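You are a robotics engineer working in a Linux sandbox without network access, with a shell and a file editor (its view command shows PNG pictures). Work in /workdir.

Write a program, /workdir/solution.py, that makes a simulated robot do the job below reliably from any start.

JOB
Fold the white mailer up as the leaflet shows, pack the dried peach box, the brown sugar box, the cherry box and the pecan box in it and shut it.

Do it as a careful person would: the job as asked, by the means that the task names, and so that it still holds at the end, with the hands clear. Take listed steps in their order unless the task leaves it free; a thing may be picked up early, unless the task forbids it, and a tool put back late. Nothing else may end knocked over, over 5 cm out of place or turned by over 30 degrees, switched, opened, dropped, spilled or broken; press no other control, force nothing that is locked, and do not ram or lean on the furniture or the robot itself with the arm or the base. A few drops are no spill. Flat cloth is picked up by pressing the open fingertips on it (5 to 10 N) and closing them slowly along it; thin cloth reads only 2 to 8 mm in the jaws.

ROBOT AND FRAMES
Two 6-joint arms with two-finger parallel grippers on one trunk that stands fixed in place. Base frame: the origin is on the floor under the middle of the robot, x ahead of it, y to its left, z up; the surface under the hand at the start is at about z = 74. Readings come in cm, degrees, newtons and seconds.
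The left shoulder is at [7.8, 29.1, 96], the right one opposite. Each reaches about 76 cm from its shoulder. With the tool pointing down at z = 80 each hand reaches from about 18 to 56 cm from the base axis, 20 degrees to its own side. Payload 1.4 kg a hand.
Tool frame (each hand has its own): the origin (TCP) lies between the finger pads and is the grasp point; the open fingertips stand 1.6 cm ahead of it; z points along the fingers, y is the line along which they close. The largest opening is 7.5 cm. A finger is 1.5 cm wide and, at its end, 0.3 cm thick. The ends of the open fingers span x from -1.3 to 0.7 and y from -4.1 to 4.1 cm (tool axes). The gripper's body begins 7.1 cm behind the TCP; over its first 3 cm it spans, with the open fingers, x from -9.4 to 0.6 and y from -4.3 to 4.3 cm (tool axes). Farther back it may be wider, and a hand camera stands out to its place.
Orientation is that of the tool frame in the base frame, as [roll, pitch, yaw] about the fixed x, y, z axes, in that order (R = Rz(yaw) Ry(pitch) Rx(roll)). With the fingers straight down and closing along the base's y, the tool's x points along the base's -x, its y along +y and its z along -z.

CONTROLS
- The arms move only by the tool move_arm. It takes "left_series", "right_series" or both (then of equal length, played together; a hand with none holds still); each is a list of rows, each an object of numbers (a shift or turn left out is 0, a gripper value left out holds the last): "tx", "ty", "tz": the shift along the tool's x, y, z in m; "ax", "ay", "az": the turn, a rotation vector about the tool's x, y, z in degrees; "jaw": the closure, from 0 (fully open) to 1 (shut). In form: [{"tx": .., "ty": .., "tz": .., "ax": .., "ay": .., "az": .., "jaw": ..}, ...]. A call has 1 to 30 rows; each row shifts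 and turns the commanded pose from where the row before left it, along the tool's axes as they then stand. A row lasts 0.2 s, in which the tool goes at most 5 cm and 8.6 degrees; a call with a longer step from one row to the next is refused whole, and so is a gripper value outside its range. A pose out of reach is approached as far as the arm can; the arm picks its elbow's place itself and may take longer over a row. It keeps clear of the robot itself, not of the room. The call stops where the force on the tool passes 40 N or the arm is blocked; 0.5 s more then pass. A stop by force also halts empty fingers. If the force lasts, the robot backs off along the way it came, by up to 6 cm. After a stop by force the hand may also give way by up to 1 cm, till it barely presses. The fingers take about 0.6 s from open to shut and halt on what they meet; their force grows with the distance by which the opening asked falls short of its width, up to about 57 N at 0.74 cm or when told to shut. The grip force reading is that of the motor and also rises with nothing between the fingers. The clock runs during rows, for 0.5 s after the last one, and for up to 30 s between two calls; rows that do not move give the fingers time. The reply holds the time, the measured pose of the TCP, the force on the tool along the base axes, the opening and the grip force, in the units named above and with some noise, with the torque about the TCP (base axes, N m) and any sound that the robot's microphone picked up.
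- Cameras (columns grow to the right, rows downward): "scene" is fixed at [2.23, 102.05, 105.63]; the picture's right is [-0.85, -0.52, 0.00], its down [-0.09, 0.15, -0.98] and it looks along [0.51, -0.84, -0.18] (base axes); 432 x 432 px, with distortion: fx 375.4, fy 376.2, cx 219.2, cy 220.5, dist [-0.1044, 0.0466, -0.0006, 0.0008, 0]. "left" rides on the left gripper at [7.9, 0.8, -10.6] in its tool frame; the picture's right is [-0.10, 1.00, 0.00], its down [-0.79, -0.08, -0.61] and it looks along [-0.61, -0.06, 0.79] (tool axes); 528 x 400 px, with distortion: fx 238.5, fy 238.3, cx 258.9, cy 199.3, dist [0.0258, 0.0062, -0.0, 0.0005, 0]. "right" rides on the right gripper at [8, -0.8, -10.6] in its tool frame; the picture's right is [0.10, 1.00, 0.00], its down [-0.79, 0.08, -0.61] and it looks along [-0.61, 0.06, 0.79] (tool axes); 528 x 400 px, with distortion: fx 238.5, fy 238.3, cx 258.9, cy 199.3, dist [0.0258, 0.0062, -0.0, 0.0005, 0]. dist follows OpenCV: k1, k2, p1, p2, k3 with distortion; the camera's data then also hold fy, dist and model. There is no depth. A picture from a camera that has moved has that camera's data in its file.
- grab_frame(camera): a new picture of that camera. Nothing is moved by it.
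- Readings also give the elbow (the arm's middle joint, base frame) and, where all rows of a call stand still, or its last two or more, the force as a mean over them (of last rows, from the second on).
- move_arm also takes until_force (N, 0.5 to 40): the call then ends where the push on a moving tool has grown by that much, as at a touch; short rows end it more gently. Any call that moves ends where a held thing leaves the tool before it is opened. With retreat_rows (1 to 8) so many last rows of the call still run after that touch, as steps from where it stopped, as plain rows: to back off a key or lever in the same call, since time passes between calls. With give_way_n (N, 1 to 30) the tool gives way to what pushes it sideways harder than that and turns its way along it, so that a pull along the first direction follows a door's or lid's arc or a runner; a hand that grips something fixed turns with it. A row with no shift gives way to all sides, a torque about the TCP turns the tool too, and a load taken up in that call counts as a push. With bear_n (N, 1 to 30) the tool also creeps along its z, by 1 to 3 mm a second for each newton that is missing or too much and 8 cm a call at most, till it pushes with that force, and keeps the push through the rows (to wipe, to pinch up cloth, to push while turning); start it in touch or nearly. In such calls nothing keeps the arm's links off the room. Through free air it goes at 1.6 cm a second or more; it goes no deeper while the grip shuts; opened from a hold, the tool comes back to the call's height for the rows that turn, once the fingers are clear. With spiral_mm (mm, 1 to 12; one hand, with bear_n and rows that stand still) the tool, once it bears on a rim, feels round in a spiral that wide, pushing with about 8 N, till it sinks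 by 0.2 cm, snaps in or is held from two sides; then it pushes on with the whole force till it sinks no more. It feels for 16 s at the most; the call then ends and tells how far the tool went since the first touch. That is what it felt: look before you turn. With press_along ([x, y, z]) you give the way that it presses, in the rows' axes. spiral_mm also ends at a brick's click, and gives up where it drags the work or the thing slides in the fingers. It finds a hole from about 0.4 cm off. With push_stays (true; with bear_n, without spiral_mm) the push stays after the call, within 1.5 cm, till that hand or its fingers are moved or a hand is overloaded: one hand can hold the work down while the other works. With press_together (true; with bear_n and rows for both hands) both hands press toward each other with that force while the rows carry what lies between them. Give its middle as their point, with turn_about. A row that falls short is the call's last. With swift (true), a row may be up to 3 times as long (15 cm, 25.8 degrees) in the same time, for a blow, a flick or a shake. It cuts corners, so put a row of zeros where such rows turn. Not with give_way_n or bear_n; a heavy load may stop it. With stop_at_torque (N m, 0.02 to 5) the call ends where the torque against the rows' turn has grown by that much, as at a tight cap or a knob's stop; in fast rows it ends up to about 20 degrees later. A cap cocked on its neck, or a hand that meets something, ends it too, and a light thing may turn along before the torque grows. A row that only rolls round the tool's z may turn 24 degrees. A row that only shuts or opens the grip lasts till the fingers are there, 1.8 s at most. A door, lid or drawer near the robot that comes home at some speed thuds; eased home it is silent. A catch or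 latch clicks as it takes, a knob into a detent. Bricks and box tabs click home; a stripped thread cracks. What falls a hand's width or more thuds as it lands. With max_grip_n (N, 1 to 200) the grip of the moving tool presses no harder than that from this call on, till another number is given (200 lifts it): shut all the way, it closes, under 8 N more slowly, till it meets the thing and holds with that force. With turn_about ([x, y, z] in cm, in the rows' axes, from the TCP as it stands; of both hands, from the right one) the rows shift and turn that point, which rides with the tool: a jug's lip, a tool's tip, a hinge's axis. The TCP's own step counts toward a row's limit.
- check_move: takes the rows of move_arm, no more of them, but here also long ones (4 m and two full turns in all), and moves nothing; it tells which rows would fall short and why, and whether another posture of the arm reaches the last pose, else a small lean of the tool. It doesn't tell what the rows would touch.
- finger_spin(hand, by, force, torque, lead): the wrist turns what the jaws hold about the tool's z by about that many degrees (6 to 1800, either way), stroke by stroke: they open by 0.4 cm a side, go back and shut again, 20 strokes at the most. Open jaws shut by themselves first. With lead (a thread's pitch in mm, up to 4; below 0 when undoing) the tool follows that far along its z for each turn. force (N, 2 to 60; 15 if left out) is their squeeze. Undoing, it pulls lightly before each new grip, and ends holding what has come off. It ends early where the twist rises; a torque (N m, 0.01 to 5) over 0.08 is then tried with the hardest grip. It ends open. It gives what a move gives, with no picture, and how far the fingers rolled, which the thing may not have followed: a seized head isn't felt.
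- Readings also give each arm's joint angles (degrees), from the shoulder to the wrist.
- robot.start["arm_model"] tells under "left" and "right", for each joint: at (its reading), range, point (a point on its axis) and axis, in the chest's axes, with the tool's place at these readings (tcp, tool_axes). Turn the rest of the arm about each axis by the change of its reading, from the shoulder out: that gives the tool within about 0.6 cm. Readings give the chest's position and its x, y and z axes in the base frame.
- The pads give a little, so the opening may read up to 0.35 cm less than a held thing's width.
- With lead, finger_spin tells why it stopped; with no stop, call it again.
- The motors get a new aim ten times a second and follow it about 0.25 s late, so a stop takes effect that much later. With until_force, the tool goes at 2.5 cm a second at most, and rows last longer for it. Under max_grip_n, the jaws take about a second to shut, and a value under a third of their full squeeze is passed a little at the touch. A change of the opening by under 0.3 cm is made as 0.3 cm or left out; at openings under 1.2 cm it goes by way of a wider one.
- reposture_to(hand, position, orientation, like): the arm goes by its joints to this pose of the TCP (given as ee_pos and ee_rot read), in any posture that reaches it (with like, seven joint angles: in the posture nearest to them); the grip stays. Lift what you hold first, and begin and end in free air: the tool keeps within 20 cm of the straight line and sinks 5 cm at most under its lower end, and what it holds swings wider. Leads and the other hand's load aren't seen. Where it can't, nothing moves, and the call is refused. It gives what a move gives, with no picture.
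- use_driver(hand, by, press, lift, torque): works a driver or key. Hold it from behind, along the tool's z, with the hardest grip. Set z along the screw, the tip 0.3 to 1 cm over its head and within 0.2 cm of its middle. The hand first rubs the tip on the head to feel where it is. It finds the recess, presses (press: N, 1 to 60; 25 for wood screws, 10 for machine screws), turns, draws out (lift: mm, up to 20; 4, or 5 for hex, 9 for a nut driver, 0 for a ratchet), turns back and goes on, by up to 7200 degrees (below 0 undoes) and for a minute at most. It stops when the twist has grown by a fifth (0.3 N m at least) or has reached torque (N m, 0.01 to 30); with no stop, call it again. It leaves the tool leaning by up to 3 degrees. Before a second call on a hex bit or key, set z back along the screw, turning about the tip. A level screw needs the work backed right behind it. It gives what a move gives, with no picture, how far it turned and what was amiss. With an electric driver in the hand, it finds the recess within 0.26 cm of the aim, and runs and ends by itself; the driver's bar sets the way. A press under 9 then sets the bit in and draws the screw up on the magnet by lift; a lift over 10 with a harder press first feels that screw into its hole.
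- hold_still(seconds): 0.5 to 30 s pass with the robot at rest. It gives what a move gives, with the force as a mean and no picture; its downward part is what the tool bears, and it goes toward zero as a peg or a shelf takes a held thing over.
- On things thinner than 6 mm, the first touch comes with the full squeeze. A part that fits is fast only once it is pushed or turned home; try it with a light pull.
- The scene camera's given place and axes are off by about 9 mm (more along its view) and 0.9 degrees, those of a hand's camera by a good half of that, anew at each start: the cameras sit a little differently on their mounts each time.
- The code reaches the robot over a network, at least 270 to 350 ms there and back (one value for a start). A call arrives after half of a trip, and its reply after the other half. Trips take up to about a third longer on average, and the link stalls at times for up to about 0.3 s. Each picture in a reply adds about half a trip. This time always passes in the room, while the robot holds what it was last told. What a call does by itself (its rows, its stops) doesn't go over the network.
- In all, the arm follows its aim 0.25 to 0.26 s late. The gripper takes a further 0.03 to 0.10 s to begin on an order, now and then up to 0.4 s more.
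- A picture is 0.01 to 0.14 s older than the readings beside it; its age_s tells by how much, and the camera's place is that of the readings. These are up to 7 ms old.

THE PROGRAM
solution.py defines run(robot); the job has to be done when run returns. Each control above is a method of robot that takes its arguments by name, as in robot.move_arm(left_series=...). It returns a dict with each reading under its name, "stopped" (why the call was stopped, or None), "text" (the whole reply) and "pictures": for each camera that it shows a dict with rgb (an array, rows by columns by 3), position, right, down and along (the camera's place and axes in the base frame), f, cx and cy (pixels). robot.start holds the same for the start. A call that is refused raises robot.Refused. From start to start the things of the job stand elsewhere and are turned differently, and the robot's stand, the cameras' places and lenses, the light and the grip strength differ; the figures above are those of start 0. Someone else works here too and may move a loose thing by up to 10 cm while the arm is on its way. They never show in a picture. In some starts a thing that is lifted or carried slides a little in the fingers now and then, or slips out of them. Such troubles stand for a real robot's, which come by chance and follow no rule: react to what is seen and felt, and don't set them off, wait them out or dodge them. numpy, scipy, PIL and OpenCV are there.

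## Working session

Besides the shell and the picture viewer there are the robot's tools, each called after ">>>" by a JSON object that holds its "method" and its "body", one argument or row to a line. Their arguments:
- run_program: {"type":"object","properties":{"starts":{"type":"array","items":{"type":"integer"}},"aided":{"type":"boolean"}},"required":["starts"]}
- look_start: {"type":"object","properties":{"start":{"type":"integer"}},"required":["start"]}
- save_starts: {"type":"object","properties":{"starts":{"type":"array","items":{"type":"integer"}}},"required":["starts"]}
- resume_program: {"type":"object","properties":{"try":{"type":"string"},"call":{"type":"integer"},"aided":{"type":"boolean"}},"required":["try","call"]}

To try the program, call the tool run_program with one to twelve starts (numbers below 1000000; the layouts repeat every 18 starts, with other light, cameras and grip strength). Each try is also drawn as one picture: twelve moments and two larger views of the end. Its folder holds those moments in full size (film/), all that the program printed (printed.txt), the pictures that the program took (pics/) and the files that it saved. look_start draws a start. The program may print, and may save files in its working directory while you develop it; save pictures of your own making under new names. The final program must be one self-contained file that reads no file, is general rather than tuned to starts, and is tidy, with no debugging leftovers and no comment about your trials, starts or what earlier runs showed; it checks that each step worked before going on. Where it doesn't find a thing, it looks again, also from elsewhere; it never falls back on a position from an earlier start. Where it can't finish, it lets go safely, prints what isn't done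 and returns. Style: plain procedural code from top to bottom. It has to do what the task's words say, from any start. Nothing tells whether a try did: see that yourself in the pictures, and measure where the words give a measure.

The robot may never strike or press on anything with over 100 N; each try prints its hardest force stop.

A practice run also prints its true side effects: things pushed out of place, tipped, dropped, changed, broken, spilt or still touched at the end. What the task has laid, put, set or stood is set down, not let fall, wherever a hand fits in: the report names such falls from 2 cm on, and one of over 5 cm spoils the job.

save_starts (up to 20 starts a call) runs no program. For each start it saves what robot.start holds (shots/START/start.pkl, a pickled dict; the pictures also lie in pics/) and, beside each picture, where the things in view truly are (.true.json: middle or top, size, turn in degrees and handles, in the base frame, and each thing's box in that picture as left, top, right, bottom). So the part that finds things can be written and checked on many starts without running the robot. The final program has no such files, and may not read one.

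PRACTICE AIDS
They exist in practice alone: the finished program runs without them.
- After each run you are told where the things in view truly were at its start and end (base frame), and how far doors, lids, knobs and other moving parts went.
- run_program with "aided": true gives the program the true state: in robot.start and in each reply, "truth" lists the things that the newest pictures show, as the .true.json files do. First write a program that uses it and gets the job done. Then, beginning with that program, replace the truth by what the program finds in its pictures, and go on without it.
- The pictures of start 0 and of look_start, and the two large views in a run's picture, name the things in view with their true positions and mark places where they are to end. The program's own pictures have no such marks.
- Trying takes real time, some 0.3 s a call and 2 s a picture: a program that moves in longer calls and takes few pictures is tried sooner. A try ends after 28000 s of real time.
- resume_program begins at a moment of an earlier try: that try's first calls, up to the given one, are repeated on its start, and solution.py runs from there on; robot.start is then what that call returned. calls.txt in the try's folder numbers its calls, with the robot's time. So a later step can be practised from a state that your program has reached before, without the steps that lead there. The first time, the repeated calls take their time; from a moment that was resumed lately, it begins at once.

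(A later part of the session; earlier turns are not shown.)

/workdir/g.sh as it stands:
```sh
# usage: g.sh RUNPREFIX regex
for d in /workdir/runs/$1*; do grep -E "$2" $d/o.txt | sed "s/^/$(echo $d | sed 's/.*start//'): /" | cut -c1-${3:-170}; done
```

```bash
cd /workdir; cat src/i_pack.py src/j_lid.py src/k_job.py src/dev.py
```

```text
# ---------------------------------------------------------------- packing

def in_mailer(name):
    """Where a box is in the mailer's frame."""
    origin, axes = frame(MAILER)
    return (PLACES[name][:2] - origin[:2]) @ axes[:2, :2]


def is_packed(name):
    return (abs(in_mailer(name)) < [DEPTH - 1.5, WIDTH - 2]).all()


def pack(name):
    """Lays a large box on the mailer's floor, or a small one on a large one, on the side that is still free."""
    def slot(lift):
        return at(hand, [.5 * (size == LARGE), 3.3 * side * SIDE[hand], base + GRIP_HEIGHT + lift], leaning(pitch), pace=2)

    size = GOODS[name][0]
    base = 2 * HALF + (LARGE[2] if size == SMALL else 0)
    if choose_grip(hand_for(name), PLACES[name], [PACKING_PITCH[size]]) is None:
        park(name)
    hand, pitch = pick_up(name, [PACKING_PITCH[size]])
    taken = [np.sign(in_mailer(each)[1]) for each in GOODS if GOODS[each][0] == size and is_packed(each)]
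    side = -taken[0] if taken else SIDE[hand]
    carry(hand, name, rise(hand, 1.5))
    carry(hand, name, *swing(hand, at(hand, [-2, 22, 4], leaning(pitch))))
    carry(hand, name, at(hand, [-1.5, 19, 11], leaning(pitch)), slot(10 - base))
    PLACES[name] = np.array([*(slot(0).pose[0] + slot(0).pose[1] @ TIP)[:2], MAILER['yaw']])
    slid = np.clip(grip_offset(hand, name), -1.5, 1.5) * [.7, 0, 0]
    carry(hand, name, way((slot(9.5 - base).pose[0] - slid, slot(0).pose[1]), rows=2))
    set_down(hand, name, (slot(0).pose[0] - slid, slot(0).pose[1]))
    look_at_box(hand, name, base)
    note('put ' + fmt(in_mailer(name)) + fmt(DEV.truth.get(name, [])))  #D
    look()


# ---------------------------------------------------------------- shutting the lid

WING_PLACE = (31, 0, 0)


def on_lid(lid, along, aside=0, flap=0, out=0):
    """A point on the outside of the lid, or out on its flap."""
    return [DEPTH, aside, HEIGHT + HALF] + rot_y(-90 - lid) @ [along, 0, 0] + rot_y(-90 - lid - flap) @ [out, 0, -HALF]


def fingertip(hand, point, pitch=0, roll=35, finger=0, width=0, **more):
    """A waypoint for the far (1) or near (-1) fingertip of a hand that reaches in from its side."""
    return at(hand, point, leaning(pitch, roll, -90), (0, finger * width / 2, 1.6), width=width, **more)


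def is_ready_for_wings():
    return (abs(mailer_place() - WING_PLACE) < [1.5, 2, 5]).all()


def shift_mailer():
    """Takes the open mailer by both side walls and slides it to where the hands can turn its lid."""
    def wall(hand, height, **more):
        return at(hand, [-1, 9.45, height], leaning(5), **more)

    move({hand: swing(hand, wall(hand, 13, width=3.5)) for hand in HANDS})
    move({hand: [wall(hand, 5.5, pace=1.5), way(width=0, rows=5)] for hand in HANDS}, max_grip_n=GRIP_FORCE)
    note('walls', *HANDS)  #D
    require(all(.6 < opening(hand) < 1.3 for hand in HANDS), 'the side walls are not in the hands')
    assume_place(WING_PLACE)
    move({hand: [wall(hand, 5.8, rows=12), wall(hand, 5.5, rows=2)] for hand in HANDS})
    for hand in HANDS:
        let_go(hand, 3)
    look()


def wings_are_in():
    return MAILER['lid'] > 35 and min(MAILER['left wing'], MAILER['right wing']) > 75


def fold_wings():
    """Folds both wings square, and brings the lid down by them until they are between the side walls."""
    def wing(hand, lid, angle, out=4.2, beside=0.0, deeper=0.0, lift=0.0, **more):
        point, attitude = on_wing(90, lid, angle, 48, 6.8, out)
        return at(hand, point + attitude @ [0, beside, deeper] + lift * UP, attitude, **more)

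    achieve('slide the mailer close', is_ready_for_wings, shift_mailer)
    lid, place = MAILER['lid'] + MAILER['back'] - 90, mailer_place()
    beside = {hand: 3.4 * np.tan(np.radians(38 - MAILER[hand + ' wing'])) for hand in HANDS}
    move({hand: swing(hand, at(hand, [2, 22, 18], leaning(5), width=OPEN)) for hand in HANDS})
    move({hand: [wing(hand, lid, 38, 8, beside[hand], 2), wing(hand, lid, 38, 4.2, beside[hand], pace=1),
                 way(width=2.5, rows=2), wing(hand, lid, 38, width=0, rows=4), way(rows=2)] for hand in HANDS})
    note('grip', *HANDS)  #D
    require(all(opening(hand) > .08 for hand in HANDS), "the lid's wings are not in the hands")
    # The angles of lid and wings, how far the mailer is slid away and lifted, and the torque.
    keys = [(lid, 38, 0, 0, 0), (-30, 90, 2.5, .8, -3), (0, 91, 7, 1, -8), (20, 91, 11, 1, -11), (39, 91, 13, .5, -12)]
    for pair in zip(keys, keys[1:]):
        plans = {hand: [] for hand in HANDS}
        for lid, angle, away, lift, torque in through(pair, 10):
            assume_place(place + [away, 0, 0])
            for hand in HANDS:
                plans[hand].append(wing(hand, lid, angle, lift=lift, push=[.5, 0, .7, 0, torque], rows=1))
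        move(plans)
        pair[1][0] in (0, 39) and note('wings', *HANDS)  #D

    let_go('right', 2)
    go('right', back_off('right', 4), at('right', [-5, 16, 14], leaning(65)), at('right', [-3, 20, 20], leaning(30)))
    go('right', fingertip('right', [0, 16, 27], 0, 35, 1, 5.5), fingertip('right', [1.5, 1, 25], 0, 35, 1, OPEN),
       fingertip('right', on_lid(33, 11.3, 1) + [1, 0, 2], 0, 25, 1, OPEN),
       fingertip('right', on_lid(36, 11.3, 1), 0, 25, 1, 5, push=[-1, 0, -2], rows=3))
    note('on', 'right')  #D
    let_go('left', 2)
    go('left', back_off('left', 4), at('left', [-5, 16, 14], leaning(65)), at('left', [-7, 26, 22], leaning(20)))
    ways = []
    for *place, lid in np.linspace([*mailer_place(), 38], [*WORK_PLACE, 50], 12):
        assume_place(place)
        ways.append(fingertip('right', on_lid(lid, 11.3, 1), 0, 25, 1, 7.4 * sin(lid) + .7, push=[-1, 0, -4], rows=1))
    go('right', *ways)
    go('right', *[fingertip('right', on_lid(lid, 11.3, 1), 0, 25, 1, OPEN, push=-5 * UP, rows=1) for lid in range(53, 78, 4)])
    note('down', 'right')  #D
    lift_off('right', 9)
    look({'lid': 58, 'left wing': 88, 'right wing': 88})


def crease_flap():
    """Holds the lid down and bends its flap over the front wall."""
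    hand, holder = 'right', 'left'

    def on_flap(angle, force, radius=5.3, **more):
        return fingertip(hand, [-DEPTH, 0, 7.6] + rot_y(-angle) @ [-radius, 0, 0], 5 + .3 * angle,
                         push=-force * rot_y(-angle) @ UP, **more)

    go(holder, fingertip(holder, on_lid(MAILER['lid'], 9, 2) + 4 * UP), fingertip(holder, on_lid(MAILER['lid'] - 4, 9, 1.5)))
    go(holder, *[fingertip(holder, on_lid(lid, 9, 1.5), push=-3 * UP, rows=1) for lid in np.linspace(MAILER['lid'], 88, 9)])
    go(holder, fingertip(holder, on_lid(58, 9, 2), push=0, rows=4), fingertip(holder, [3.5, 1.5, 11]))
    move({holder: [fingertip(holder, [3.5, 1, 7.8], push=-5 * UP, rows=6), press(holder, -12 * UP)],
          hand: [fingertip(hand, [-10.5, 12, 20], 5), fingertip(hand, [-10.5, 1, 17], 5)]})
    note('hold', holder)  #D
    go(hand, on_flap(-8, 3, pace=1.5))
    go(hand, *[on_flap(angle, 6, rows=1) for angle in range(5, 51, 5)])
    note('bent', hand)  #D
    wait(3)
    go(hand, *[on_flap(angle, 0, rows=1) for angle in range(45, 10, -10)], on_flap(0, 0, 9))
    lift_off(holder, 4)
    look({'lid': 71, 'flap': 27})


def flap_is_in():
    return MAILER['lid'] > 59 and MAILER['flap'] > 75


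def tuck_flap():
    """Folds the flap under the lid, and leads its edge in behind the front wall. The other hand backs the mailer."""
    hand, holder, lid, flap = 'right', 'left', MAILER['lid'], MAILER['flap']

    def on_edge(lid, flap, force, **more):
        return at(hand, on_lid(lid, LID, -.5, flap, FLAP), leaning(20, 35, -90), (0, .73, -.2), width=0, push=[force], **more)

    def on_face(lid, flap, force, width, **more):
        return fingertip(hand, on_lid(lid, LID, -.5, flap, 4.2), 38, 35, -1, width, push=-force * rot_y(90 - lid - flap) @ UP, **more)

    def lead(waypoint, keys):
        for pair in zip(keys, keys[1:]):
            move({hand: [waypoint(*key, rows=1) for key in through(pair, 6)], holder: [press(holder, [-pair[1][2]], 6)]})
            note(f'{pair[1]}', hand)  #D

    move({holder: [fingertip(holder, [9, -.5, 14]), fingertip(holder, [8.3, -.5, 5], -4), fingertip(holder, [7.2, -.5, 5], -4, rows=3)],
          hand: [fingertip(hand, [-15, 8, 18], 20)]})
    if lid > 56:
        go(hand, fingertip(hand, [-15, -.5, 9], 20), on_edge(lid, flap, 0, pace=1))
        lead(on_edge, [(lid, flap, 0), (64, max(55, flap + 10), 2), (58, 80, 2), (54, 100, 2), (52, 112, 2)])
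        wait(2)
        lead(on_edge, [(52, 112, 2), (50, 50, 0)])
    go(hand, fingertip(hand, [-14, 0, 15], 30), on_face(50, 35, 0, 6))
    note('ready', hand)  #D
    lead(on_face, [(50, 35, 0, 6), (50, 65, 0, 6), (50, 90, 1, 6), (50, 115, 3, 6), (58, 115, 3, 4.5), (68, 107, 2, 4.5)])
    move({hand: [on_face(68, 100, 0, 6, rows=4), fingertip(hand, [-9, 0, 12], 38, 35, -1, OPEN)], holder: [press(holder, 0, 4)]})
    go(holder, fingertip(holder, [8.3, -.5, 6]))
    look({'lid': 64, 'flap': 100})


def lid_is_shut():
    return MAILER['lid'] + MAILER['back'] > 176 and flap_is_in() and wings_are_in()


def press_lid():
    go('right', fingertip('right', [-3.5, 1, 18], 5, 25), fingertip('right', [-3.5, 1, 14], 5, 25),
       fingertip('right', [-4.5, 1, 7.7], 5, 25, push=-8 * UP, pace=1))
    note('press', 'right')  #D
    lift_off('right', 8)
    look({'lid': 90, 'flap': 88})


# ---------------------------------------------------------------- the job

def free_hands():
    """Sets down a box that is still held, lets go of everything and takes the hands clear."""
    for hand, arm in ARM.items():
        let_go(hand, arm.width)
        for _ in range(20):
            if arm.width == 0 and opening(hand) > 4 and where(hand)[2] > GRIP_HEIGHT + .3 and felt_force(hand)[2] > -4:
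                go(hand, rise(hand, -.7))
        let_go(hand, min(opening(hand) + 2.5, OPEN) if opening(hand) > .08 else 0)
    for hand in HANDS:
        with suppress(Trouble):
            go(hand, back_off(hand, 3))
    withdraw()
    with suppress(LINK.robot.Refused):
        regain_commands()


def achieve(goal, is_done, step, *arguments, look_again=look):
    """Repeats a step until what is seen shows that it has worked."""
    for _ in range(TRIES):
        if is_done(*arguments):
            return
        try:
            step(*arguments)
            require(is_done(*arguments), 'the pictures show that it has not worked')
        except (Trouble, LINK.robot.Refused) as trouble:
            print(f'While trying to {goal}: {trouble}')
            note(f'TROUBLE {trouble}'[:70] + ' ' + '>'.join(f'{x.name}:{x.lineno}' for x in traceback.extract_tb(trouble.__traceback__)[1:4]))  #D
            free_hands()
            look_again()
    if not is_done(*arguments):
        raise Unfinished(f'failed to {goal}')


def set_boxes_aside():
    PLACES.clear()
    achieve('find the boxes', lambda: len(PLACES) == len(GOODS), lambda: survey(GOODS), look_again=stand_aside)
    for name in sorted(GOODS, key=lambda each: PLACES[each][0]):
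        achieve(f'set the {name} aside', is_parked, park, name, look_again=lambda: survey([name]))


def make_room():
    achieve('find the flat mailer', lambda: MAILER['x'] > 0, calibrate, look_again=stand_aside)
    set_boxes_aside()
    snap('parked')  #D


def fold_mailer():
    def look_around():
        set_boxes_aside()
        look()

    steps = [('raise the back wall', back_wall_is_up, raise_back_wall),
             ('raise the front wall', front_wall_is_up, raise_front_wall)]
    for hand in HANDS:
        steps += [(f'fold the {hand} ears in', ears_are_in, fold_ears, hand),
                  (f'lock the {hand} wall', wall_is_locked, roll_side_wall, hand)]
    for step in steps:
        achieve(*step, look_again=look_around)


def pack_boxes():
    for name in GOODS:
        achieve(f'pack the {name}', is_packed, pack, name, look_again=lambda: (look(), survey([name])))


def shut_mailer():
    achieve('fold the wings in', wings_are_in, fold_wings)
    achieve('crease the flap', lambda: MAILER['flap'] > 17, crease_flap)
    achieve('tuck the flap in', flap_is_in, tuck_flap)
    achieve('press the lid shut', lid_is_shut, press_lid)


def run(robot):
    connect(robot)
    stages = [('clear the room for folding', make_room), ('fold the mailer', fold_mailer),
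              ('pack the boxes', pack_boxes), ('shut the mailer', shut_mailer)]
    for i, (_, stage) in enumerate(stages):
        try:
            stage()
        except (Unfinished, Trouble, robot.Refused) as reason:
            print(f'Stopped: {reason}. Not done: ' + ', '.join(goal for goal, _ in stages[i:]) + '.')
            note(f'UNFINISHED {reason}')  #D
            with suppress(Trouble, robot.Refused):
                free_hands()
            return
    print('The mailer is folded, packed and shut.')
    note('DONE')  #D


# ================= development only
import pickle, copy, traceback, time
np.set_printoptions(precision=2, suppress=True, linewidth=200)
DEV = SimpleNamespace(out=[], views=[], snaps={}, calls=0, truth={}, shown={}, dry=False, q={}, log=[])
SHORT = {'front': 'F', 'back': 'B', 'lid': 'L', 'flap': 'T'}; LONG = {'front wall': 'front', 'back wall': 'back', 'lid': 'lid', 'tuck flap': 'flap'}
for s_ in HANDS:
    for n_, m_, a_ in (('front ear', 'front ear', 'fe'), ('back ear', 'back ear', 'be'), ('outer wall', 'outer', 'O'), ('wall top', 'top', 't'), ('inner wall', 'inner', 'I'), ('lid wing', 'wing', 'W')):
        SHORT[f'{s_} {m_}'] = s_[0] + a_; LONG[f'{s_} {n_}'] = f'{s_} {m_}'
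def take_truth(r):
    t = r.get('truth') or []; t = t if isinstance(t, list) else t['things']; T = {x['name'].replace('white mailer ', ''): x for x in t}; out = {}
    for n, x in T.items():
        if n in LONG: out[LONG[n]] = x['now']
        if n.endswith(' box'): out[n] = (*x['centre'], x['yaw'], x['tilt'])
    for n, off, turn in (('left outer wall', (0, 9.83, 0), 0), ('right outer wall', (0, -9.83, 0), 180), ('front wall', (-6.15, 0, 0), -90), ('back wall', (6.15, 0, 0), 90)):
        if n in T:
            y = (np.degrees(np.arctan2(T[n]['axis'][1], T[n]['axis'][0])) + turn + 180) % 360 - 180; c = T[n]['pivot'] - rot_z(y) @ off; out.update(x=c[0], y=c[1], yaw=y, z=c[2])
    if 'white mailer' in T: m = T['white mailer']; out.update(x=m['centre'][0], y=m['centre'][1], z=m['centre'][2]); out.setdefault('yaw', m['yaw'] + 90)
    DEV.fresh = out; DEV.truth.update(out)
class Spy:
    def __init__(s, robot): s.robot = robot; s.start = robot.start; s.Refused = robot.Refused; take_truth(robot.start)
    def __getattr__(s, n):
        def f(**k):
            r = getattr(s.robot, n)(**k); DEV.calls += 1; take_truth(r); DEV.heard = getattr(DEV, 'heard', '') + ' '.join(l for l in r.get('text', '').splitlines() if 'heard' in l)
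            DEV.log.append((DEV.calls, n, {a: b for a, b in r.items() if a not in ('pictures', 'truth')}, dict(DEV.fresh), {h: dict(vars(ARM[h])) for h in HANDS}, state())); return r
        return f
def fmt(v, d=1): return '(' + ' '.join(f'{x:.{d}f}' for x in v) + ')'
def note(s, *hs):
    T = DEV.truth; M = frame(MAILER)[1]
    for n, a in SHORT.items():
        if abs(T.get(n, 0) - DEV.shown.get(n, 0)) > (.9 if len(a) == 1 else 2.5): s += f' {a}={T[n]:.0f}'; DEV.shown[n] = T[n]
    if 'x' in T:
        m = np.array([T['x'], T['y'], T['z'] - 74.1, T['yaw'] / 5])
        if abs(m - DEV.shown.get('m', 0)).max() > .25: s += ' M' + fmt(m * [1, 1, 1, 5]); DEV.shown['m'] = m
    for h in hs: s += f" {h[0]}{fmt(where(h))} e{fmt(mirror(h) @ M.T @ (present_pose(h)[0] - ARM[h].pose[0]))} F{fmt(mirror(h) @ M.T @ felt_force(h), 0)}" + (f' w{opening(h)}' if opening(h) > .05 else '')
    DEV.out.append(f"{DEV.calls} {s} {getattr(DEV, 'heard', '')}"); DEV.heard = ''
def state(): return copy.deepcopy({k: globals()[k] for k in ('MAILER', 'PLACES', 'PACKED', 'LOCKED') if k in globals()})
def snap(name): DEV.snaps[DEV.calls] = copy.deepcopy(({h: vars(ARM[h]) for h in HANDS}, state())); note('== ' + name)
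def dev_view(hand, picture, readings):
    DEV.views.append(dict(call=DEV.calls, hand=hand, picture=picture, readings=readings, truth=dict(DEV.truth), fresh=dict(DEV.fresh), mailer=dict(MAILER)))
def dev_joints(hand, joints, pose): DEV.q[hand] = joints; DEV.dry and DEV.dry.joints(hand, joints, pose)
def dev_tracks(tracks): DEV.dry and DEV.dry.tracks(tracks)
def restore(robot):
    import glob
    key = lambda r: (list(r.get('left_ee_pos', [])), list(r.get('right_ee_pos', [])))
    for f in sorted(glob.glob('/workdir/runs/*/calls.pkl'))[::-1]:
        L = pickle.load(open(f, 'rb')); m = [e[0] for e in L['log'] if abs(e[2].get('t', -9) - robot.start['t']) < .3 and np.abs(np.subtract(key(e[2]), key(robot.start))).max() < .06] if L['cam'] == L['cam'] else []
        if m: break
    call = m[0]; DEV.log = [e for e in L['log'] if e[0] <= call]
    later = [c for c in L['snaps'] if c >= call and all(e[1] == 'grab_frame' for e in L['log'] if call < e[0] <= c)]
    arm, more = L['snaps'][later[0]] if later else ({h: dict(DEV.log[-1][4][h], command=L['log'][len(DEV.log)][4][h]['command']) for h in HANDS}, DEV.log[-1][5])
    DEV.snaps = {c: s for c, s in L['snaps'].items() if c < call}; DEV.snaps[call] = copy.deepcopy((arm, more))
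    for h in HANDS: vars(ARM[h]).update(arm[h]); DEV.q[h] = inverse(h, ARM[h].command)
    LINK.robot = robot; LINK.reply = [e[2] for e in DEV.log if 'left_ee_pos' in e[2]][-1]; DEV.calls = call
    for e in DEV.log: DEV.truth.update(e[3])
    globals().update(more); note('from ' + f.split('/')[-2])
real_run = globals().get('run')
def run(robot):
    t0 = time.time(), time.process_time()
    try: (globals().get('main') or real_run)(Spy(robot))
    except Exception as e:
        DEV.out.append(f'EXC {DEV.calls} {repr(e)[:200]} ' + '>'.join(f'{x.name}:{x.lineno}' for x in traceback.extract_tb(e.__traceback__)[1:]))
    DEV.out.append(f'END real {time.time() - t0[0]:.0f} cpu {time.process_time() - t0[1]:.0f}')
    if DEV.dry: return
    pickle.dump(dict(views=DEV.views, snaps=DEV.snaps, log=DEV.log, arm={h: vars(ARM[h]) for h in HANDS}), open('log.pkl', 'wb')); pickle.dump(dict(snaps=DEV.snaps, log=DEV.log, cam=0), open('calls.pkl', 'wb')); open('o.txt', 'w').write('\n'.join(DEV.out) + '\n')
def dev_look(expected):
    if DEV.dry: return
    if not hasattr(DEV, 'gauge'):
        e = [e for e in DEV.log if e[5]['MAILER']['x']][0]; t = {}; [t.update(x[3]) for x in DEV.log if x[0] <= e[0]]; DEV.gauge = {k: e[5]['MAILER'][k] - t.get(k, 0) for k in ('x', 'y', 'yaw')}
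    w = traceback.extract_stack()[-3].name; DEV.views[-1]['look'] = dict(expected=expected, gauge=DEV.gauge, where=w); T = DEV.truth
    if DEV.fresh:
        d = [MAILER[k] - T[k] - DEV.gauge[k] for k in ('x', 'y', 'yaw')]
        bad = ([fmt(d)] if abs(np.array(d) / [.45, .45, 1.5]).max() > 1 else []) + [f'{a}{MAILER[k] - T.get(k, 0):+.0f}' for k, a in SHORT.items() if a[1:] not in ('t', 'I') and abs(MAILER[k] - T.get(k, 0)) > (2.5 if a in 'FBL' else 5 if a == 'T' else 9)]
        if bad: w += ' [look ' + ' '.join(bad) + ']'
    else: DEV.truth.update(MAILER, z=74.1)
    snap(w)
```

```bash
cd /workdir; cat src/e_goods.py src/f_handling.py src/g_look.py
```

```text
# ---------------------------------------------------------------- finding the boxes

LARGE, SMALL = (8.0, 5.2, 2.4), (6.8, 4.6, 2.1)
# The size of each box, and the hues between which the rim round its label lies.
GOODS = {'dried peach box': (LARGE, (17, 35)), 'brown sugar box': (LARGE, (17, 35)),
         'cherry box': (SMALL, (-12, 17)), 'pecan box': (SMALL, (35, 110))}
PLACES = {}  # x, y and yaw of each box, as last seen
RIM, LABEL = .2, .75  # how far from the edge of a box's top they are looked for


def rim_colour(view, size, place, top):
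    """The hue and the vividness of a box's rim against its label, in terms that glare changes little."""
    def colours(inset):
        points = ring * np.divide(size, 2) - inset * np.trunc(ring)
        pixels = project(view, points @ rot_z(place[2]).T + [*place[:2], TABLE + top])
        return np.array([sample(view.rgb[..., i], pixels) + 1 for i in range(3)])

    ring = np.array([(a, b, 0) for s in (1, -1) for t in np.linspace(-.7, .7, 8) for a, b in ((s, t), (t, s))])
    red, green, blue = np.median(colours(RIM), 1) / np.percentile(colours(LABEL), 75, 1)
    return np.degrees(np.arctan2(green - blue, red - blue)), np.hypot(green - blue, red - blue) / max(1 - blue, .05)


def spot_labels(view, size, near, radius, base):
    """Light rectangles in a darker rim that fit the top of a box: their contrast, size, x, y and yaw."""
    step, turn = (.2, 5) if radius > 3 else (.1, 2)
    reach = int((radius + 5) / step)
    grid = np.dstack([*np.mgrid[-reach:reach + 1, -reach:reach + 1] * step, np.zeros((2 * reach + 1,) * 2)])
    pixels = project(view, grid + [*near[:2], TABLE + base + size[2]])
    plan = np.dstack([np.log(sample(view.rgb[..., 2], pixels) + 8), sample(view.free, pixels)])
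    found = []
    for yaw in range(0, 180, turn):
        image = cv2.warpAffine(plan, cv2.getRotationMatrix2D((reach, reach), -yaw, 1), plan.shape[:2])
        sides = []
        for axis in (0, 1):
            length = int(.36 * size[1 - axis] / step) * 2 + 1
            strips = cv2.blur(image, (1, length) if axis else (length, 1))
            for sign in (1, -1):
                label, rim = (np.roll(strips, sign * round((size[axis] / 2 - inset) / step), axis)
                              for inset in (LABEL, RIM))
                sides.append((label[..., 0] - rim[..., 0]) * (rim[..., 1] > .9))
        scores = (4 / np.sum(1 / np.maximum(sides, .01), axis=0) * (norm(grid) < radius)).astype(np.float32)
        for line, column in np.argwhere((scores > .35) & (scores == cv2.dilate(scores, np.ones((21, 21))))):
            found.append((scores[line, column], size, *(near[:2] + (rot_z(yaw) @ grid[line, column])[:2]), yaw))
    return found


def spot_boxes(view, near, radius, base=0.0):
    """The boxes that lie within a radius, at a height."""
    seen, spots = [], []
    for rough in sorted(spot_labels(view, LARGE, near, radius, base) + spot_labels(view, SMALL, near, radius, base))[::-1]:
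        if any(norm(np.subtract(rough[2:4], spot)) < 4 for spot in spots):
            continue
        spots.append(rough[2:4])
        exact = [max(spot_labels(view, size, rough[2:], 1, base), default=rough) for size in (SMALL, LARGE)]
        for score, size, *place in exact:
            hue, vividness = rim_colour(view, size, place, base + size[2])
            kinds = [kind for kind in GOODS.values() if kind[0] == size and kind[1][0] < hue < kind[1][1]]
            if kinds and vividness > .1 and score > .7 * max(exact)[0]:
                seen.append(SimpleNamespace(score=score, kind=kinds[0], place=np.array(place), vividness=vividness))
                break
    return seen


def match_boxes(seen, names):
    """Gives each name the clearest box of its kind that is not another box. Of two alike, the first is the more vivid."""
    found = {}
    for kind in {GOODS[name] for name in names}:
        wanted, chosen = [name for name in names if GOODS[name] == kind], []
        taken = [place for name, place in PLACES.items() if GOODS[name] == kind and name not in names]
        for box in sorted(seen, key=lambda each: -each.score):
            if box.kind == kind and all(norm(box.place[:2] - place[:2]) > 4.5 for place in taken):
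                chosen.append(box)
                taken.append(box.place)
        found.update(zip(wanted, sorted(chosen[:len(wanted)], key=lambda each: -each.vividness)))
    return found


# ---------------------------------------------------------------- handling the boxes

SURVEY_POSES = [(42, 42, 26, 5, 0, -90), (46, 18, 26, 15, 0, -90), (42, 30, 24, 25, 0, 0), (38, 42, 20, 10, 0, 0),
                (34, 30, 22, 0, -15, -60), (44, 16, 22, 35, 0, 0), (30, 18, 24, 0, 0, -90)]
GRIP_HEIGHT, GRIP_FORCE = .9, 15
EASY = 6  # the least ease of a grip
PACKING_PITCH = {LARGE: 20, SMALL: 2}  # so that the hand fits into the mailer


def require(condition, complaint):
    if not condition:
        raise Trouble(complaint)


def survey(names):
    """Looks over the table from one pose after another, until the named boxes are seen clearly."""
    seen = []
    for pose in SURVEY_POSES:
        move({hand: swing(hand, over_table(hand, *pose, width=0)) for hand in HANDS})
        for hand in HANDS:
            seen += spot_boxes(photograph(hand), (47, 27 * SIDE[hand]), 34)
        found = match_boxes(seen, names)
        if sum(box.score > .6 for box in found.values()) == len(names):
            break
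    for name in names:
        require(name in found, f'the {name} is not to be seen')
        PLACES[name] = found[name].place


def hand_for(name):
    return 'left' if PLACES[name][1] > 0 else 'right'


def grip_pose(place, pitch, lift=0.0):
    rotation = rot_z(place[2]) @ leaning(pitch) @ DOWN
    return np.array([*place[:2], TABLE + GRIP_HEIGHT + lift]) - rotation @ TIP, rotation


def ease(hand, place, pitch):
    """How far a grip keeps the joints from their limits and the hand from the trunk."""
    poses = [grip_pose(place, pitch, lift) for lift in (0, 10)]
    corners = poses[0][0] + np.array([(11, 2, -13), (11, -2, -13), (-9.4, 4, -8), (-9.4, -4, -8)]) @ poses[0][1].T
    return min(*(margin(hand, pose) for pose in poses), 6 * (corners[:, 0].min() - TRUNK - .5))


def choose_grip(hand, place, pitches):
    """The first pitch, with the better of the two yaws, at which a hand reaches a box well. None if there is none."""
    for pitch in pitches:
        spare, yaw = max((ease(hand, [*place[:2], yaw], pitch), yaw) for yaw in (place[2], place[2] + 180))
        if spare > EASY:
            return yaw, pitch
    return None


def look_at_box(hand, name, base=0.0):
    """Looks from the hand's present pose, and if need be from beside it. Returns how far the box is from where it was."""
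    (position, rotation), seen = ARM[hand].pose, []
    for lean in (0, 14, -14):
        go(hand, way((position + rotation @ [0, .15 * lean, -.2 * abs(lean)], rotation @ rot_x(lean))), way(rows=1))
        seen += spot_boxes(photograph(hand), PLACES[name], 13, base)
        box = match_boxes(seen, [name]).get(name)
        box and box.score > .7 or note(f'see {name[:6]} {box and box.score}')  #D
        if box and box.score > .5:
            break
    require(box, f'the {name} is not where it was')
    moved, PLACES[name] = norm(box.place[:2] - PLACES[name][:2]), box.place
    moved > 3 and note(f'see {name[:6]} moved {moved:.1f}')  #D
    return moved


def pull_closer(hand, name):
    """Hooks the shut fingers over a box that lies too far off, and draws it toward the shoulder."""
    def hook(beyond, height, **more):
        x, y, yaw = PLACES[name]
        outward = rot_z(np.degrees(np.arctan2(y - shoulder(hand)[1], x - shoulder(hand)[0])))
        rotation = outward @ mirror(hand) @ leaning(52, 0, -90) @ DOWN @ mirror(hand)
        edge = .5 / max(abs(outward[:, 0] @ rot_z(yaw)) / GOODS[name][0])
        point = [x, y, TABLE + height] + outward[:, 0] * (edge + beyond)
        return way((point - rotation @ [-1, 0, 1.6], rotation), **more)

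    go(hand, *swing(hand, hook(-14, 10, width=0)))
    look_at_box(hand, name)
    go(hand, hook(2, 10, pace=1.5))
    go(hand, hook(2, 1, pace=1), hook(-13, 1, pace=1), hook(-12, 5), hook(-24, 11))
    PLACES[name][:2] += (hook(-13, 0).pose[0] - hook(2, 0).pose[0])[:2]
    look_at_box(hand, name)


def grip_offset(hand, name):
    """How far the middle of a held box is seen to lie from the fingertips."""
    view = photograph(hand)
    view.free[:] = 1
    position, rotation = view.hands[hand][0]
    tips = position + rotation @ TIP
    labels = spot_labels(view, GOODS[name][0], tips, 4.5, tips[2] - TABLE - GRIP_HEIGHT)
    note(f'held {name[:3]} ' + (f'{max(labels)[0]:.2f} ' + fmt((max(labels)[2:4] - tips[:2]) @ rotation[:2, :2]) if labels else 'none') + fmt((DEV.truth.get(name, tips)[:2] - tips[:2]) @ rotation[:2, :2]))  #D
    return np.r_[max(labels)[2:4] - tips[:2], 0] if labels else np.zeros(3)


def pick_up(name, pitches):
    """Grips a box across its width. Returns the hand and the pitch that it took."""
    for _ in range(5):
        hand = hand_for(name)
        grip = choose_grip(hand, PLACES[name], pitches)
        if grip is None:
            require(norm(PLACES[name][:2] - shoulder(hand)[:2]) > 40, f'the {name} lies too close to be gripped')
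            pull_closer(hand, name)
            continue
        yaw, pitch = grip
        go(hand, *swing(hand, way(grip_pose([*PLACES[name][:2], yaw], pitch, 7), OPEN)))
        if look_at_box(hand, name) < 3:
            break
    else:
        raise Trouble(f'the {name} cannot be reached')
    place = [*PLACES[name][:2], yaw + (PLACES[name][2] - yaw + 90) % 180 - 90]
    carry(hand, name, way(grip_pose(place, pitch, 3), GOODS[name][0][1] + 2, rows=3),
          way(grip_pose(place, pitch), pace=.7), way(width=0, rows=6), max_grip_n=GRIP_FORCE)
    require(norm(grip_offset(hand, name)) < 1.5, f'the {name} is not gripped in its middle')
    carry(hand, name, rise(hand, 1.5))
    return hand, pitch


def carry(hand, name, *ways, **options):
    """Moves a hand that is to hold a box at the end."""
    go(hand, *ways, **options)
    require(abs(opening(hand) + .1 - GOODS[name][0][1]) < .45, f'the {name} is not in the hand')


def set_down(hand, name, pose):
    """Lowers a box until it bears on what is under it, and lets go."""
    carry(hand, name, way((pose[0] + 1.5 * UP, pose[1]), pace=1.5))
    go(hand, way(pose, pace=.4), press(hand, -2 * UP))
    let_go(hand, GOODS[name][0][1] + .7)
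    go(hand, rise(hand, 10), max_grip_n=200)


def is_parked(name):
    x, y, _ = place = PLACES[name]
    return abs(y) > 36.5 and x < 53 and choose_grip(hand_for(name), place, [PACKING_PITCH[GOODS[name][0]]]) is not None


def parking_place(name, pitch):
    """A free place beside the room that the folding takes, where the box can be set down and picked up again."""
    def crowding(place):
        boxes = min(norm(place[:2] - other[:2]) for each, other in PLACES.items() if each != name)
        card = norm(place[:2] - outline[:, :2]).min()
        detour = abs(place[1]) + .4 * abs(place[0] - (46 if size == LARGE else 34)) + abs(place[2]) / 10
        return 10 * max(11 - boxes, 0) + 10 * max(6 - card, 0) + detour

    hand, size, (origin, axes) = hand_for(name), GOODS[name][0], frame(MAILER)
    outline = origin + blank_outline()[0] @ axes.T
    places = np.mgrid[28:51, 39:49, -60:1:30].reshape(3, -1).T * [1.0, SIDE[hand], SIDE[hand]]
    return next(place for place in sorted(places, key=crowding)
                if min(ease(hand, place, pitch), ease(hand, place, PACKING_PITCH[size])) > EASY + 5)


def park(name):
    hand, pitch = pick_up(name, (2, 20, 32, -12) if PLACES[name][0] < 52 else (20, 32))
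    goal = parking_place(name, pitch)
    carry(hand, name, rise(hand, 2.5))
    carry(hand, name, *swing(hand, way(grip_pose(goal, pitch, 4))))
    PLACES[name] = goal
    set_down(hand, name, grip_pose(goal, pitch))
    look_at_box(hand, name)


# ---------------------------------------------------------------- looking at the mailer

LOOK_POSES = [((-5, 16, 21), leaning(5, 0, -35)), ((0, 14, 21), leaning(0, 20, -90))]
RANGES = {'front': (0, 120), 'back': (0, 120), 'lid': (-90, 95), 'flap': (-10, 130), 'ear': (-90, 120),
          'outer': (0, 100), 'inner': (0, 105), 'wing': (-6, 95)}


def panel_edges():
    """A map of which panel each point of the flat blank is on, and points on the panels' edges.

    Each point comes with its panel, its outward normal and the panel whose crease it is on (0 on a cut edge).
    """
    chart, names, rows = np.full((1600, 1600), 255, np.uint8), list(PANELS), []
    for i, (*_, outline) in enumerate(PANELS.values()):
        cv2.fillPoly(chart, [np.round(np.array(outline) * 20 + 800).astype(np.int32)], i)
    for i, (parent, _, _, outline) in enumerate(PANELS.values()):
        corners = np.c_[outline, np.zeros(len(outline))]
        sense = np.sign(cv2.contourArea(np.array(outline, np.float32), True))
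        for start, end in zip(corners, np.roll(corners, -1, 0)):
            count, normal = round(norm(end - start) / 1.4), sense * np.cross(end - start, UP) / norm(end - start)
            for share in (np.arange(count) + .5) / max(count, 1):
                point = start + share * (end - start)
                beyond = int(chart[tuple(np.round((point + .08 * normal)[1::-1] * 20 + 800).astype(int))])
                joined = beyond != 255 and (names[beyond] == parent or PANELS[names[beyond]][0] == names[i])
                rows.append((point, i, normal, max(i, beyond) * joined))
    return SimpleNamespace(chart=chart, **dict(zip(('points', 'panel', 'normals', 'crease'), map(np.array, zip(*rows)))))


EDGES = panel_edges()
CORNERS = [np.c_[outline, np.zeros(len(outline))] for *_, outline in PANELS.values()]


def edge_points(poses, inset=0.0):
    shifts, rotations = (each[EDGES.panel] for each in poses)
    return shifts + np.einsum('nij,nj->ni', rotations, EDGES.points - inset * EDGES.normals)


def toward(poses, eye):
    """For each edge point, the step from the middle of the card to the face that is seen."""
    shifts, normals = poses[0], poses[1][:, :, 2]
    return (HALF * normals * np.sign(((eye - shifts) * normals).sum(1, keepdims=True)))[EDGES.panel]


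def visible_edges(views, state):
    """For each picture: the pixels of the edge points, the outward directions there and how well each should show."""
    poses = shifts, rotations = panel_poses(state)
    points, inside = edge_points(poses), edge_points(poses, .25)
    along = np.cross(points - inside, rotations[EDGES.panel, :, 2])
    flat = ((inside - shifts[:, None]) @ rotations).astype(np.float32)
    sharpness = np.array([1] + [min(abs(state[name]) / 50, 1) for name in PANELS][1:])[EDGES.crease]
    for view in views:
        eye = ((view.camera[0] - shifts[:, None]) @ rotations).astype(np.float32)
        panel, point = np.nonzero(flat[..., 2] * np.sign(eye[..., 2]) < -.05)
        start, end = eye[panel, 0], flat[panel, point]
        cells = np.clip((start + (end - start) * start[:, 2:] / (start - end)[:, 2:]) * 20 + 800.5, 0, 1599).astype(int)
        weights = sharpness.copy()
        weights[point[EDGES.chart[cells[:, 1], cells[:, 0]] == panel]] = 0
        pixels, inward, onward = project(view, np.array([points, inside, points + along]) + toward(poses, view.camera[0]))
        across = (onward - pixels)[:, ::-1] * [1, -1]
        length = norm(across) + 1e-9
        yield pixels, across * (np.sign(((pixels - inward) * across).sum(1)) / length)[:, None], weights * length


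def gather_evidence(view):
    """Works out where a picture speaks for card, and where for an edge of it in each of eight directions."""
    def reach(height):
        return on_level(view, np.c_[columns.ravel(), lines.ravel()], height)[:, 0].reshape(lines.shape)

    lines, columns = np.indices(view.free.shape)
    view.free = view.free * (np.minimum(*map(reach, TRUNK_HEIGHTS)) > TRUNK + .5)
    bright = np.clip(view.rgb[..., 0] / np.percentile(view.rgb[..., 0], 98) * 10 - 1.6, 0, 1)
    # Upright card takes on some of the table's colour.
    card = np.clip((view.tint - ARM[view.hand].white + .4) / .16, -1, bright) * view.free
    # Other white things stand beyond the part of the table that is worked on.
    view.area = np.minimum(card, np.where((reach(0) > 5) & (reach(0) < 59), 1, .25))[::2, ::2].astype(np.float32)
    slope = np.gradient(np.log(view.rgb[..., 2] + 15))
    near_card = cv2.dilate((card > 0).astype(np.float32), np.ones((7, 7)))
    view.edges = []
    for angle in np.arange(8) * 22.5:
        step = abs(slope[1] * cos(angle) + slope[0] * sin(angle))
        edge = np.clip(step / .06 - .15, 0, 1) * (step / (np.hypot(*slope) + 1e-6)) ** 6 * near_card
        edge = cv2.GaussianBlur(cv2.dilate(edge.astype(np.float32), np.ones((3, 3))), (0, 0), 1.2)
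        view.edges.append((edge - .3) * view.free)
    view.edges = np.array(view.edges)


def agreement(views, state):
    """How well the mailer in a state covers the card in the pictures, and how well its edges lie on theirs."""
    corners = np.concatenate([shift + each @ rotation.T for each, shift, rotation in zip(CORNERS, *panel_poses(state))])
    ends, total = np.cumsum([len(each) for each in CORNERS]), 0
    for view, (pixels, across, weights) in zip(views, visible_edges(views, state)):
        covered, outline = np.zeros(view.area.shape, np.uint8), (project(view, corners) * 4).astype(np.int32)
        for each, end in zip(CORNERS, ends):
            cv2.fillConvexPoly(covered, outline[end - len(each):end], 1, shift=3)
        column, line = np.clip(pixels + .5, 0, np.array(view.free.shape[::-1]) - 1).astype(int).T
        direction = np.round(np.arctan2(across[:, 1], across[:, 0]) * 8 / np.pi).astype(int) % 8
        total += view.edges[direction, line, column] @ weights + .1 * (view.area * covered).sum()
    return total


def search_state(views, state, expected):
    """Improves a state by trying other places, and other angles for each crease."""
    def merit(trial):
        return agreement(views, trial) - 8 * sum(min(abs(trial[name] - expected[name]) / 25, 1) for name in PANELS)

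    def changed(change, amount):
        return {**state, **{key: state[key] + amount * share for key, share in change.items()}}

    for step in (4, 2, 1, .4):
        for change in ({'x': 1}, {'y': 1}, {'yaw': 3}):
            state = max((changed(change, step * amount) for amount in (0, -1, 1)), key=merit)
    for name, (parent, *_) in PANELS.items():
        kind = name.split()[-1]
        if kind in RANGES:
            changes = [{name: 1, parent: 1}] if kind == 'inner' else [{name: 1}] + [{name: 1, 'lid': -1}] * (kind == 'back')
            for change in changes:
                for amounts in (np.arange(*RANGES[kind], 12 / len(change)) - state[name], (-4, 4)):
                    state = max((changed(change, amount) for amount in (0, *amounts)), key=merit)
    return state


def refine_state(views, state, cameras):
    """Fits a state, and small errors in the cameras' places, to the nearest edges in the pictures."""
    def unpack(x):
        errors = x[len(state):].reshape(-1, 6)
        return (dict(zip(state, start + x[:len(state)] * spread)),
                [(camera[0] + .15 * error[:3], turned(.4 * error[3:]) @ camera[1]) for camera, error in zip(cameras, errors)])

    def misses(x):
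        trial, moved = unpack(x)
        poses = panel_poses(trial)
        points, rows = edge_points(poses), []
        for view, camera, (good, pixels, across) in zip(views, moved, found):
            miss = ((project(view, (points + toward(poses, view.camera[0]))[good], camera) - pixels) * across).sum(1)
            rows.append(.7 * np.sign(miss) * np.sqrt(np.log1p((3 * miss / span) ** 2)))
        return np.concatenate([x, *rows])

    start = np.array(list(state.values()))
    spread = np.array([{'x': 2, 'y': 2, 'floor': 0}.get(key, 6) for key in state])
    x = np.zeros(len(state) + 6 * len(views))
    for span in (6, 4, 2.5):
        found, offsets = [], np.arange(-span, span + .01, .25)
        for view, (pixels, across, weights) in zip(views, visible_edges(views, state)):
            lines = pixels[:, None] + offsets[:, None] * across[:, None]
            inner, outer = (sample(view.rgb[..., 2], lines + sign * across[:, None]) for sign in (-1, 1))
            drop = (inner - outer) / (inner.max(1, keepdims=True) + 15)
            strength = np.maximum(drop, -.5 * drop) * (1 - .5 * (offsets / span) ** 2)
            offset = offsets[strength.argmax(1)]
            good = (weights > .6) & (strength.max(1) > .04) & (abs(offset) < span) & (sample(view.free, pixels) > .9)
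            found.append((good, (pixels + offset[:, None] * across)[good], across[good]))
        x = least_squares(misses, x, max_nfev=6).x
        state, moved = unpack(x)
        for view, camera in zip(views, moved):
            view.camera = camera
    return state


def fit_mailer(views, expected):
    """The state of the mailer that the pictures show, beginning from what is expected or from what was before."""
    cameras, expected = [view.camera for view in views], {**MAILER, **expected}
    for view in views:
        gather_evidence(view)
    state = max((expected, MAILER), key=lambda trial: agreement(views, trial))
    for _ in range(5):
        before = agreement(views, state)
        state = refine_state(views, search_state(views, state, expected), cameras)
        if agreement(views, state) < before + 25:
            break
    return state


def withdraw():
    """Lifts both hands clear of the mailer, and out to their own sides."""
    plans = {}
    for hand in HANDS:
        position, rotation = ARM[hand].pose
        above = np.array([*position[:2], max(position[2], TABLE + 17)])
        aside = SIDE[hand] * max(15 - SIDE[hand] * (position[1] - MAILER['y']), 0)
        plans[hand] = [press(hand, 0, 1), way((above, rotation)), way((above + [0, aside, 0], rotation))]
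    move(plans, max_grip_n=200)


def look(expected=None):
    """Finds out how the mailer lies and how far each crease is folded."""
    withdraw()
    views = []
    for pose in LOOK_POSES:
        move({hand: swing(hand, at(hand, *pose, width=0)) + [way(rows=1)] for hand in HANDS})
        views += [photograph(hand) for hand in HANDS]
    MAILER.update(fit_mailer(views, expected or {}))
    dev_look(expected or {})  #D
```

```bash
cd /workdir; sh g.sh 092 '^[0-9]+ (135|over|STOP [^l])' 190 | grep -v 'B=1[56]'; echo; sh g.sh 088 '^[0-9]+ (135|STOP [^l])' 190
```

```text
28: 244 135 F=133 l(-3.0 4.8 4.5) e(-0.3 0.0 0.1) F(2 0 -2) r(1.7 4.1 0.4) e(-0.5 -0.4 0.1) F(-2 2 -16) 
28: 246 over F=160 lfe=-71 rfe=-71 l(-1.6 4.7 2.5) e(-0.4 -0.0 0.7) F(5 -2 -17) 
28: 1229 STOP stopped in row 17 (left hand): the force on the tool passed its limit at 42 N (the readings are from after the stop); the commanded pose is now the measured one L=88 
29: 248 135 F=131 l(-2.9 4.7 4.5) e(-0.2 -0.0 0.2) F(2 1 -1) r(1.6 4.4 0.6) e(-0.5 -0.1 0.3) F(-2 1 -17) 
29: 250 over F=157 lfe=-60 rfe=-60 l(-1.5 4.7 2.6) e(-0.4 -0.1 0.8) F(6 -2 -18) 
30: 269 135 F=132 l(-2.8 4.9 4.4) e(-0.2 0.1 0.1) F(2 0 -1) r(1.7 4.3 0.3) e(-0.5 -0.2 0.1) F(-2 1 -17) 
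30: 271 over F=160 lfe=-71 rfe=-71 l(-1.4 4.8 2.5) e(-0.3 0.0 0.7) F(5 -2 -17) 
31: 254 135 F=133 l(-2.7 4.8 4.6) e(-0.0 0.0 0.3) F(2 -0 -2) r(2.0 4.4 0.5) e(-0.2 -0.1 0.2) F(-2 0 -17) 
31: 256 over F=160 lfe=-73 rfe=-73 l(-1.2 4.7 2.6) e(-0.1 -0.1 0.8) F(5 -2 -17) 
32: 186 135 F=134 l(-2.8 4.8 4.7) e(-0.1 0.0 0.3) F(3 -0 -3) r(1.9 4.6 0.6) e(-0.3 0.1 0.3) F(-2 -1 -20) 
32: 188 over F=161 lfe=-74 rfe=-74 l(-1.9 4.2 2.6) e(-0.7 -0.5 0.8) F(6 -1 -17) 
32: 348 STOP stopped in row 6 (left hand): the arm was blocked; the commanded pose is now the measured one F=92 lbe=133 lO=79 lt=-2 lI=116 rfe=-45 rbe=-45 rO=10 M(38.7 -4.0 1.8 -1.2) 
32: 464 STOP stopped in row 6 (left hand): the arm was blocked; the commanded pose is now the measured one lbe=133 lO=84 lt=0 lI=112 rO=7 M(32.1 -3.8 1.3 -9.3) 
33: 250 135 F=135 l(-2.6 4.8 4.5) e(0.0 0.1 0.1) F(2 -1 -4) r(1.6 4.4 0.5) e(-0.6 -0.1 0.2) F(-2 1 -17) 
33: 252 over F=160 lfe=-73 rfe=-73 l(-1.1 4.8 2.5) e(-0.0 0.0 0.6) F(5 -2 -17) 
34: 236 135 F=134 l(-2.7 4.8 4.6) e(-0.0 0.0 0.2) F(2 -0 -3) r(1.8 4.5 0.3) e(-0.4 0.0 0.0) F(-2 -0 -19) 
34: 238 over F=161 lfe=-74 rfe=-74 l(-1.4 4.7 2.6) e(-0.3 -0.1 0.7) F(5 -2 -18) 
35: 207 135 F=132 l(-2.8 4.8 4.7) e(-0.1 0.1 0.4) F(3 -1 -4) r(1.6 4.7 0.6) e(-0.5 0.2 0.3) F(-2 -1 -20) 
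35: 209 over F=158 lfe=-64 rfe=-64 l(-1.5 4.6 2.7) e(-0.4 -0.1 0.9) F(6 -3 -20) 
36: 246 135 F=133 l(-2.8 4.7 4.4) e(-0.1 -0.1 -0.0) F(2 1 -0) r(2.1 4.4 0.7) e(-0.1 -0.1 0.4) F(-2 -0 -19) 
36: 248 over F=160 lfe=-72 rfe=-72 l(-1.4 4.5 2.5) e(-0.3 -0.2 0.6) F(5 -1 -17) 
37: 257 135 F=135 l(-2.5 4.9 4.7) e(0.1 0.1 0.3) F(2 -0 -3) r(1.7 4.2 0.6) e(-0.4 -0.3 0.2) F(-2 0 -18) 
37: 259 over F=161 lfe=-75 rfe=-75 l(-1.1 4.7 2.5) e(0.0 -0.0 0.7) F(5 -2 -18) 
38: 257 STOP stopped in row 8 (left hand): the force on the tool passed its limit at 56 N (the readings are from after the stop); the commanded pose is now the measured one 
38: 305 135 F=134 B=88 M(40.5 -0.9 0.0 0.0) l(-2.8 4.7 4.4) e(-0.1 -0.0 0.1) F(2 0 -2) r(1.9 4.2 0.4) e(-0.3 -0.2 0.1) F(-2 1 -18) 
38: 307 over F=160 lfe=-69 rfe=-69 l(-1.7 4.5 2.6) e(-0.5 -0.2 0.8) F(6 -1 -17) 
39: 240 STOP stopped in row 8 (left hand): the force on the tool passed its limit at 71 N (the readings are from after the stop); the commanded pose is now the measured one 
39: 276 135 F=134 l(-2.8 4.7 4.5) e(-0.1 -0.1 0.1) F(3 -0 -3) r(2.0 4.7 0.4) e(-0.2 0.2 0.1) F(-2 -1 -19) 
39: 278 over F=157 lfe=-61 rfe=-61 l(-1.6 4.5 2.7) e(-0.5 -0.3 0.9) F(6 -3 -20) 

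14: 185 135 F=135 l(-2.8 4.6 4.7) e(-0.1 -0.2 0.3) F(2 0 -3) r(1.8 4.5 0.6) e(-0.3 -0.0 0.3) F(-2 -1 -19) 
17: 205 135 F=134 l(-2.6 4.8 4.7) e(0.1 0.1 0.3) F(3 -1 -5) r(1.8 4.5 0.5) e(-0.4 0.0 0.2) F(-2 -0 -18) 
18: 243 135 F=134 l(-2.8 4.8 4.4) e(-0.1 0.0 0.1) F(2 -0 -3) r(1.9 4.3 0.6) e(-0.2 -0.2 0.3) F(-2 -0 -19) 
19: 261 135 F=133 l(-2.9 4.6 4.5) e(-0.2 -0.2 0.1) F(2 1 -1) r(1.7 4.4 0.5) e(-0.4 -0.1 0.2) F(-2 -0 -19) 
20: 253 135 F=133 l(-2.7 4.8 4.5) e(0.0 -0.0 0.1) F(2 -0 -3) r(1.8 4.2 0.4) e(-0.4 -0.2 0.1) F(-2 1 -17) 
22: 247 135 F=135 l(-2.5 4.6 4.6) e(0.2 -0.1 0.2) F(2 0 -2) r(1.5 4.6 0.4) e(-0.6 0.1 0.1) F(-2 -0 -18) 
23: 237 135 F=135 l(-2.5 4.7 4.7) e(0.2 -0.1 0.3) F(2 -0 -3) r(1.6 4.4 0.4) e(-0.6 -0.1 0.1) F(-2 0 -18) 
24: 251 135 F=134 l(-2.8 4.9 4.5) e(-0.1 0.2 0.1) F(2 -1 -3) r(2.0 4.6 0.6) e(-0.2 0.1 0.3) F(-2 -0 -19) 
25: 241 135 F=134 l(-2.7 4.7 4.7) e(0.0 -0.0 0.3) F(2 -0 -3) r(1.8 4.6 0.4) e(-0.4 0.1 0.1) F(-2 -0 -19) 
26: 243 135 F=134 l(-2.7 4.7 4.5) e(-0.1 -0.1 0.1) F(2 0 -1) r(1.8 4.6 0.6) e(-0.4 0.1 0.3) F(-2 -0 -18) 
27: 257 135 F=132 B=88 M(39.5 -0.2 0.0 1.1) l(-3.0 4.8 4.4) e(-0.3 0.0 0.0) F(2 1 -1) r(1.6 4.7 0.4) e(-0.6 0.2 0.1) F(-2 -0 -18) 
3: 233 135 F=134 l(-2.8 4.8 4.3) e(-0.2 -0.0 -0.1) F(2 0 -2) r(1.8 4.5 0.5) e(-0.4 -0.0 0.2) F(-2 0 -18) 
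```

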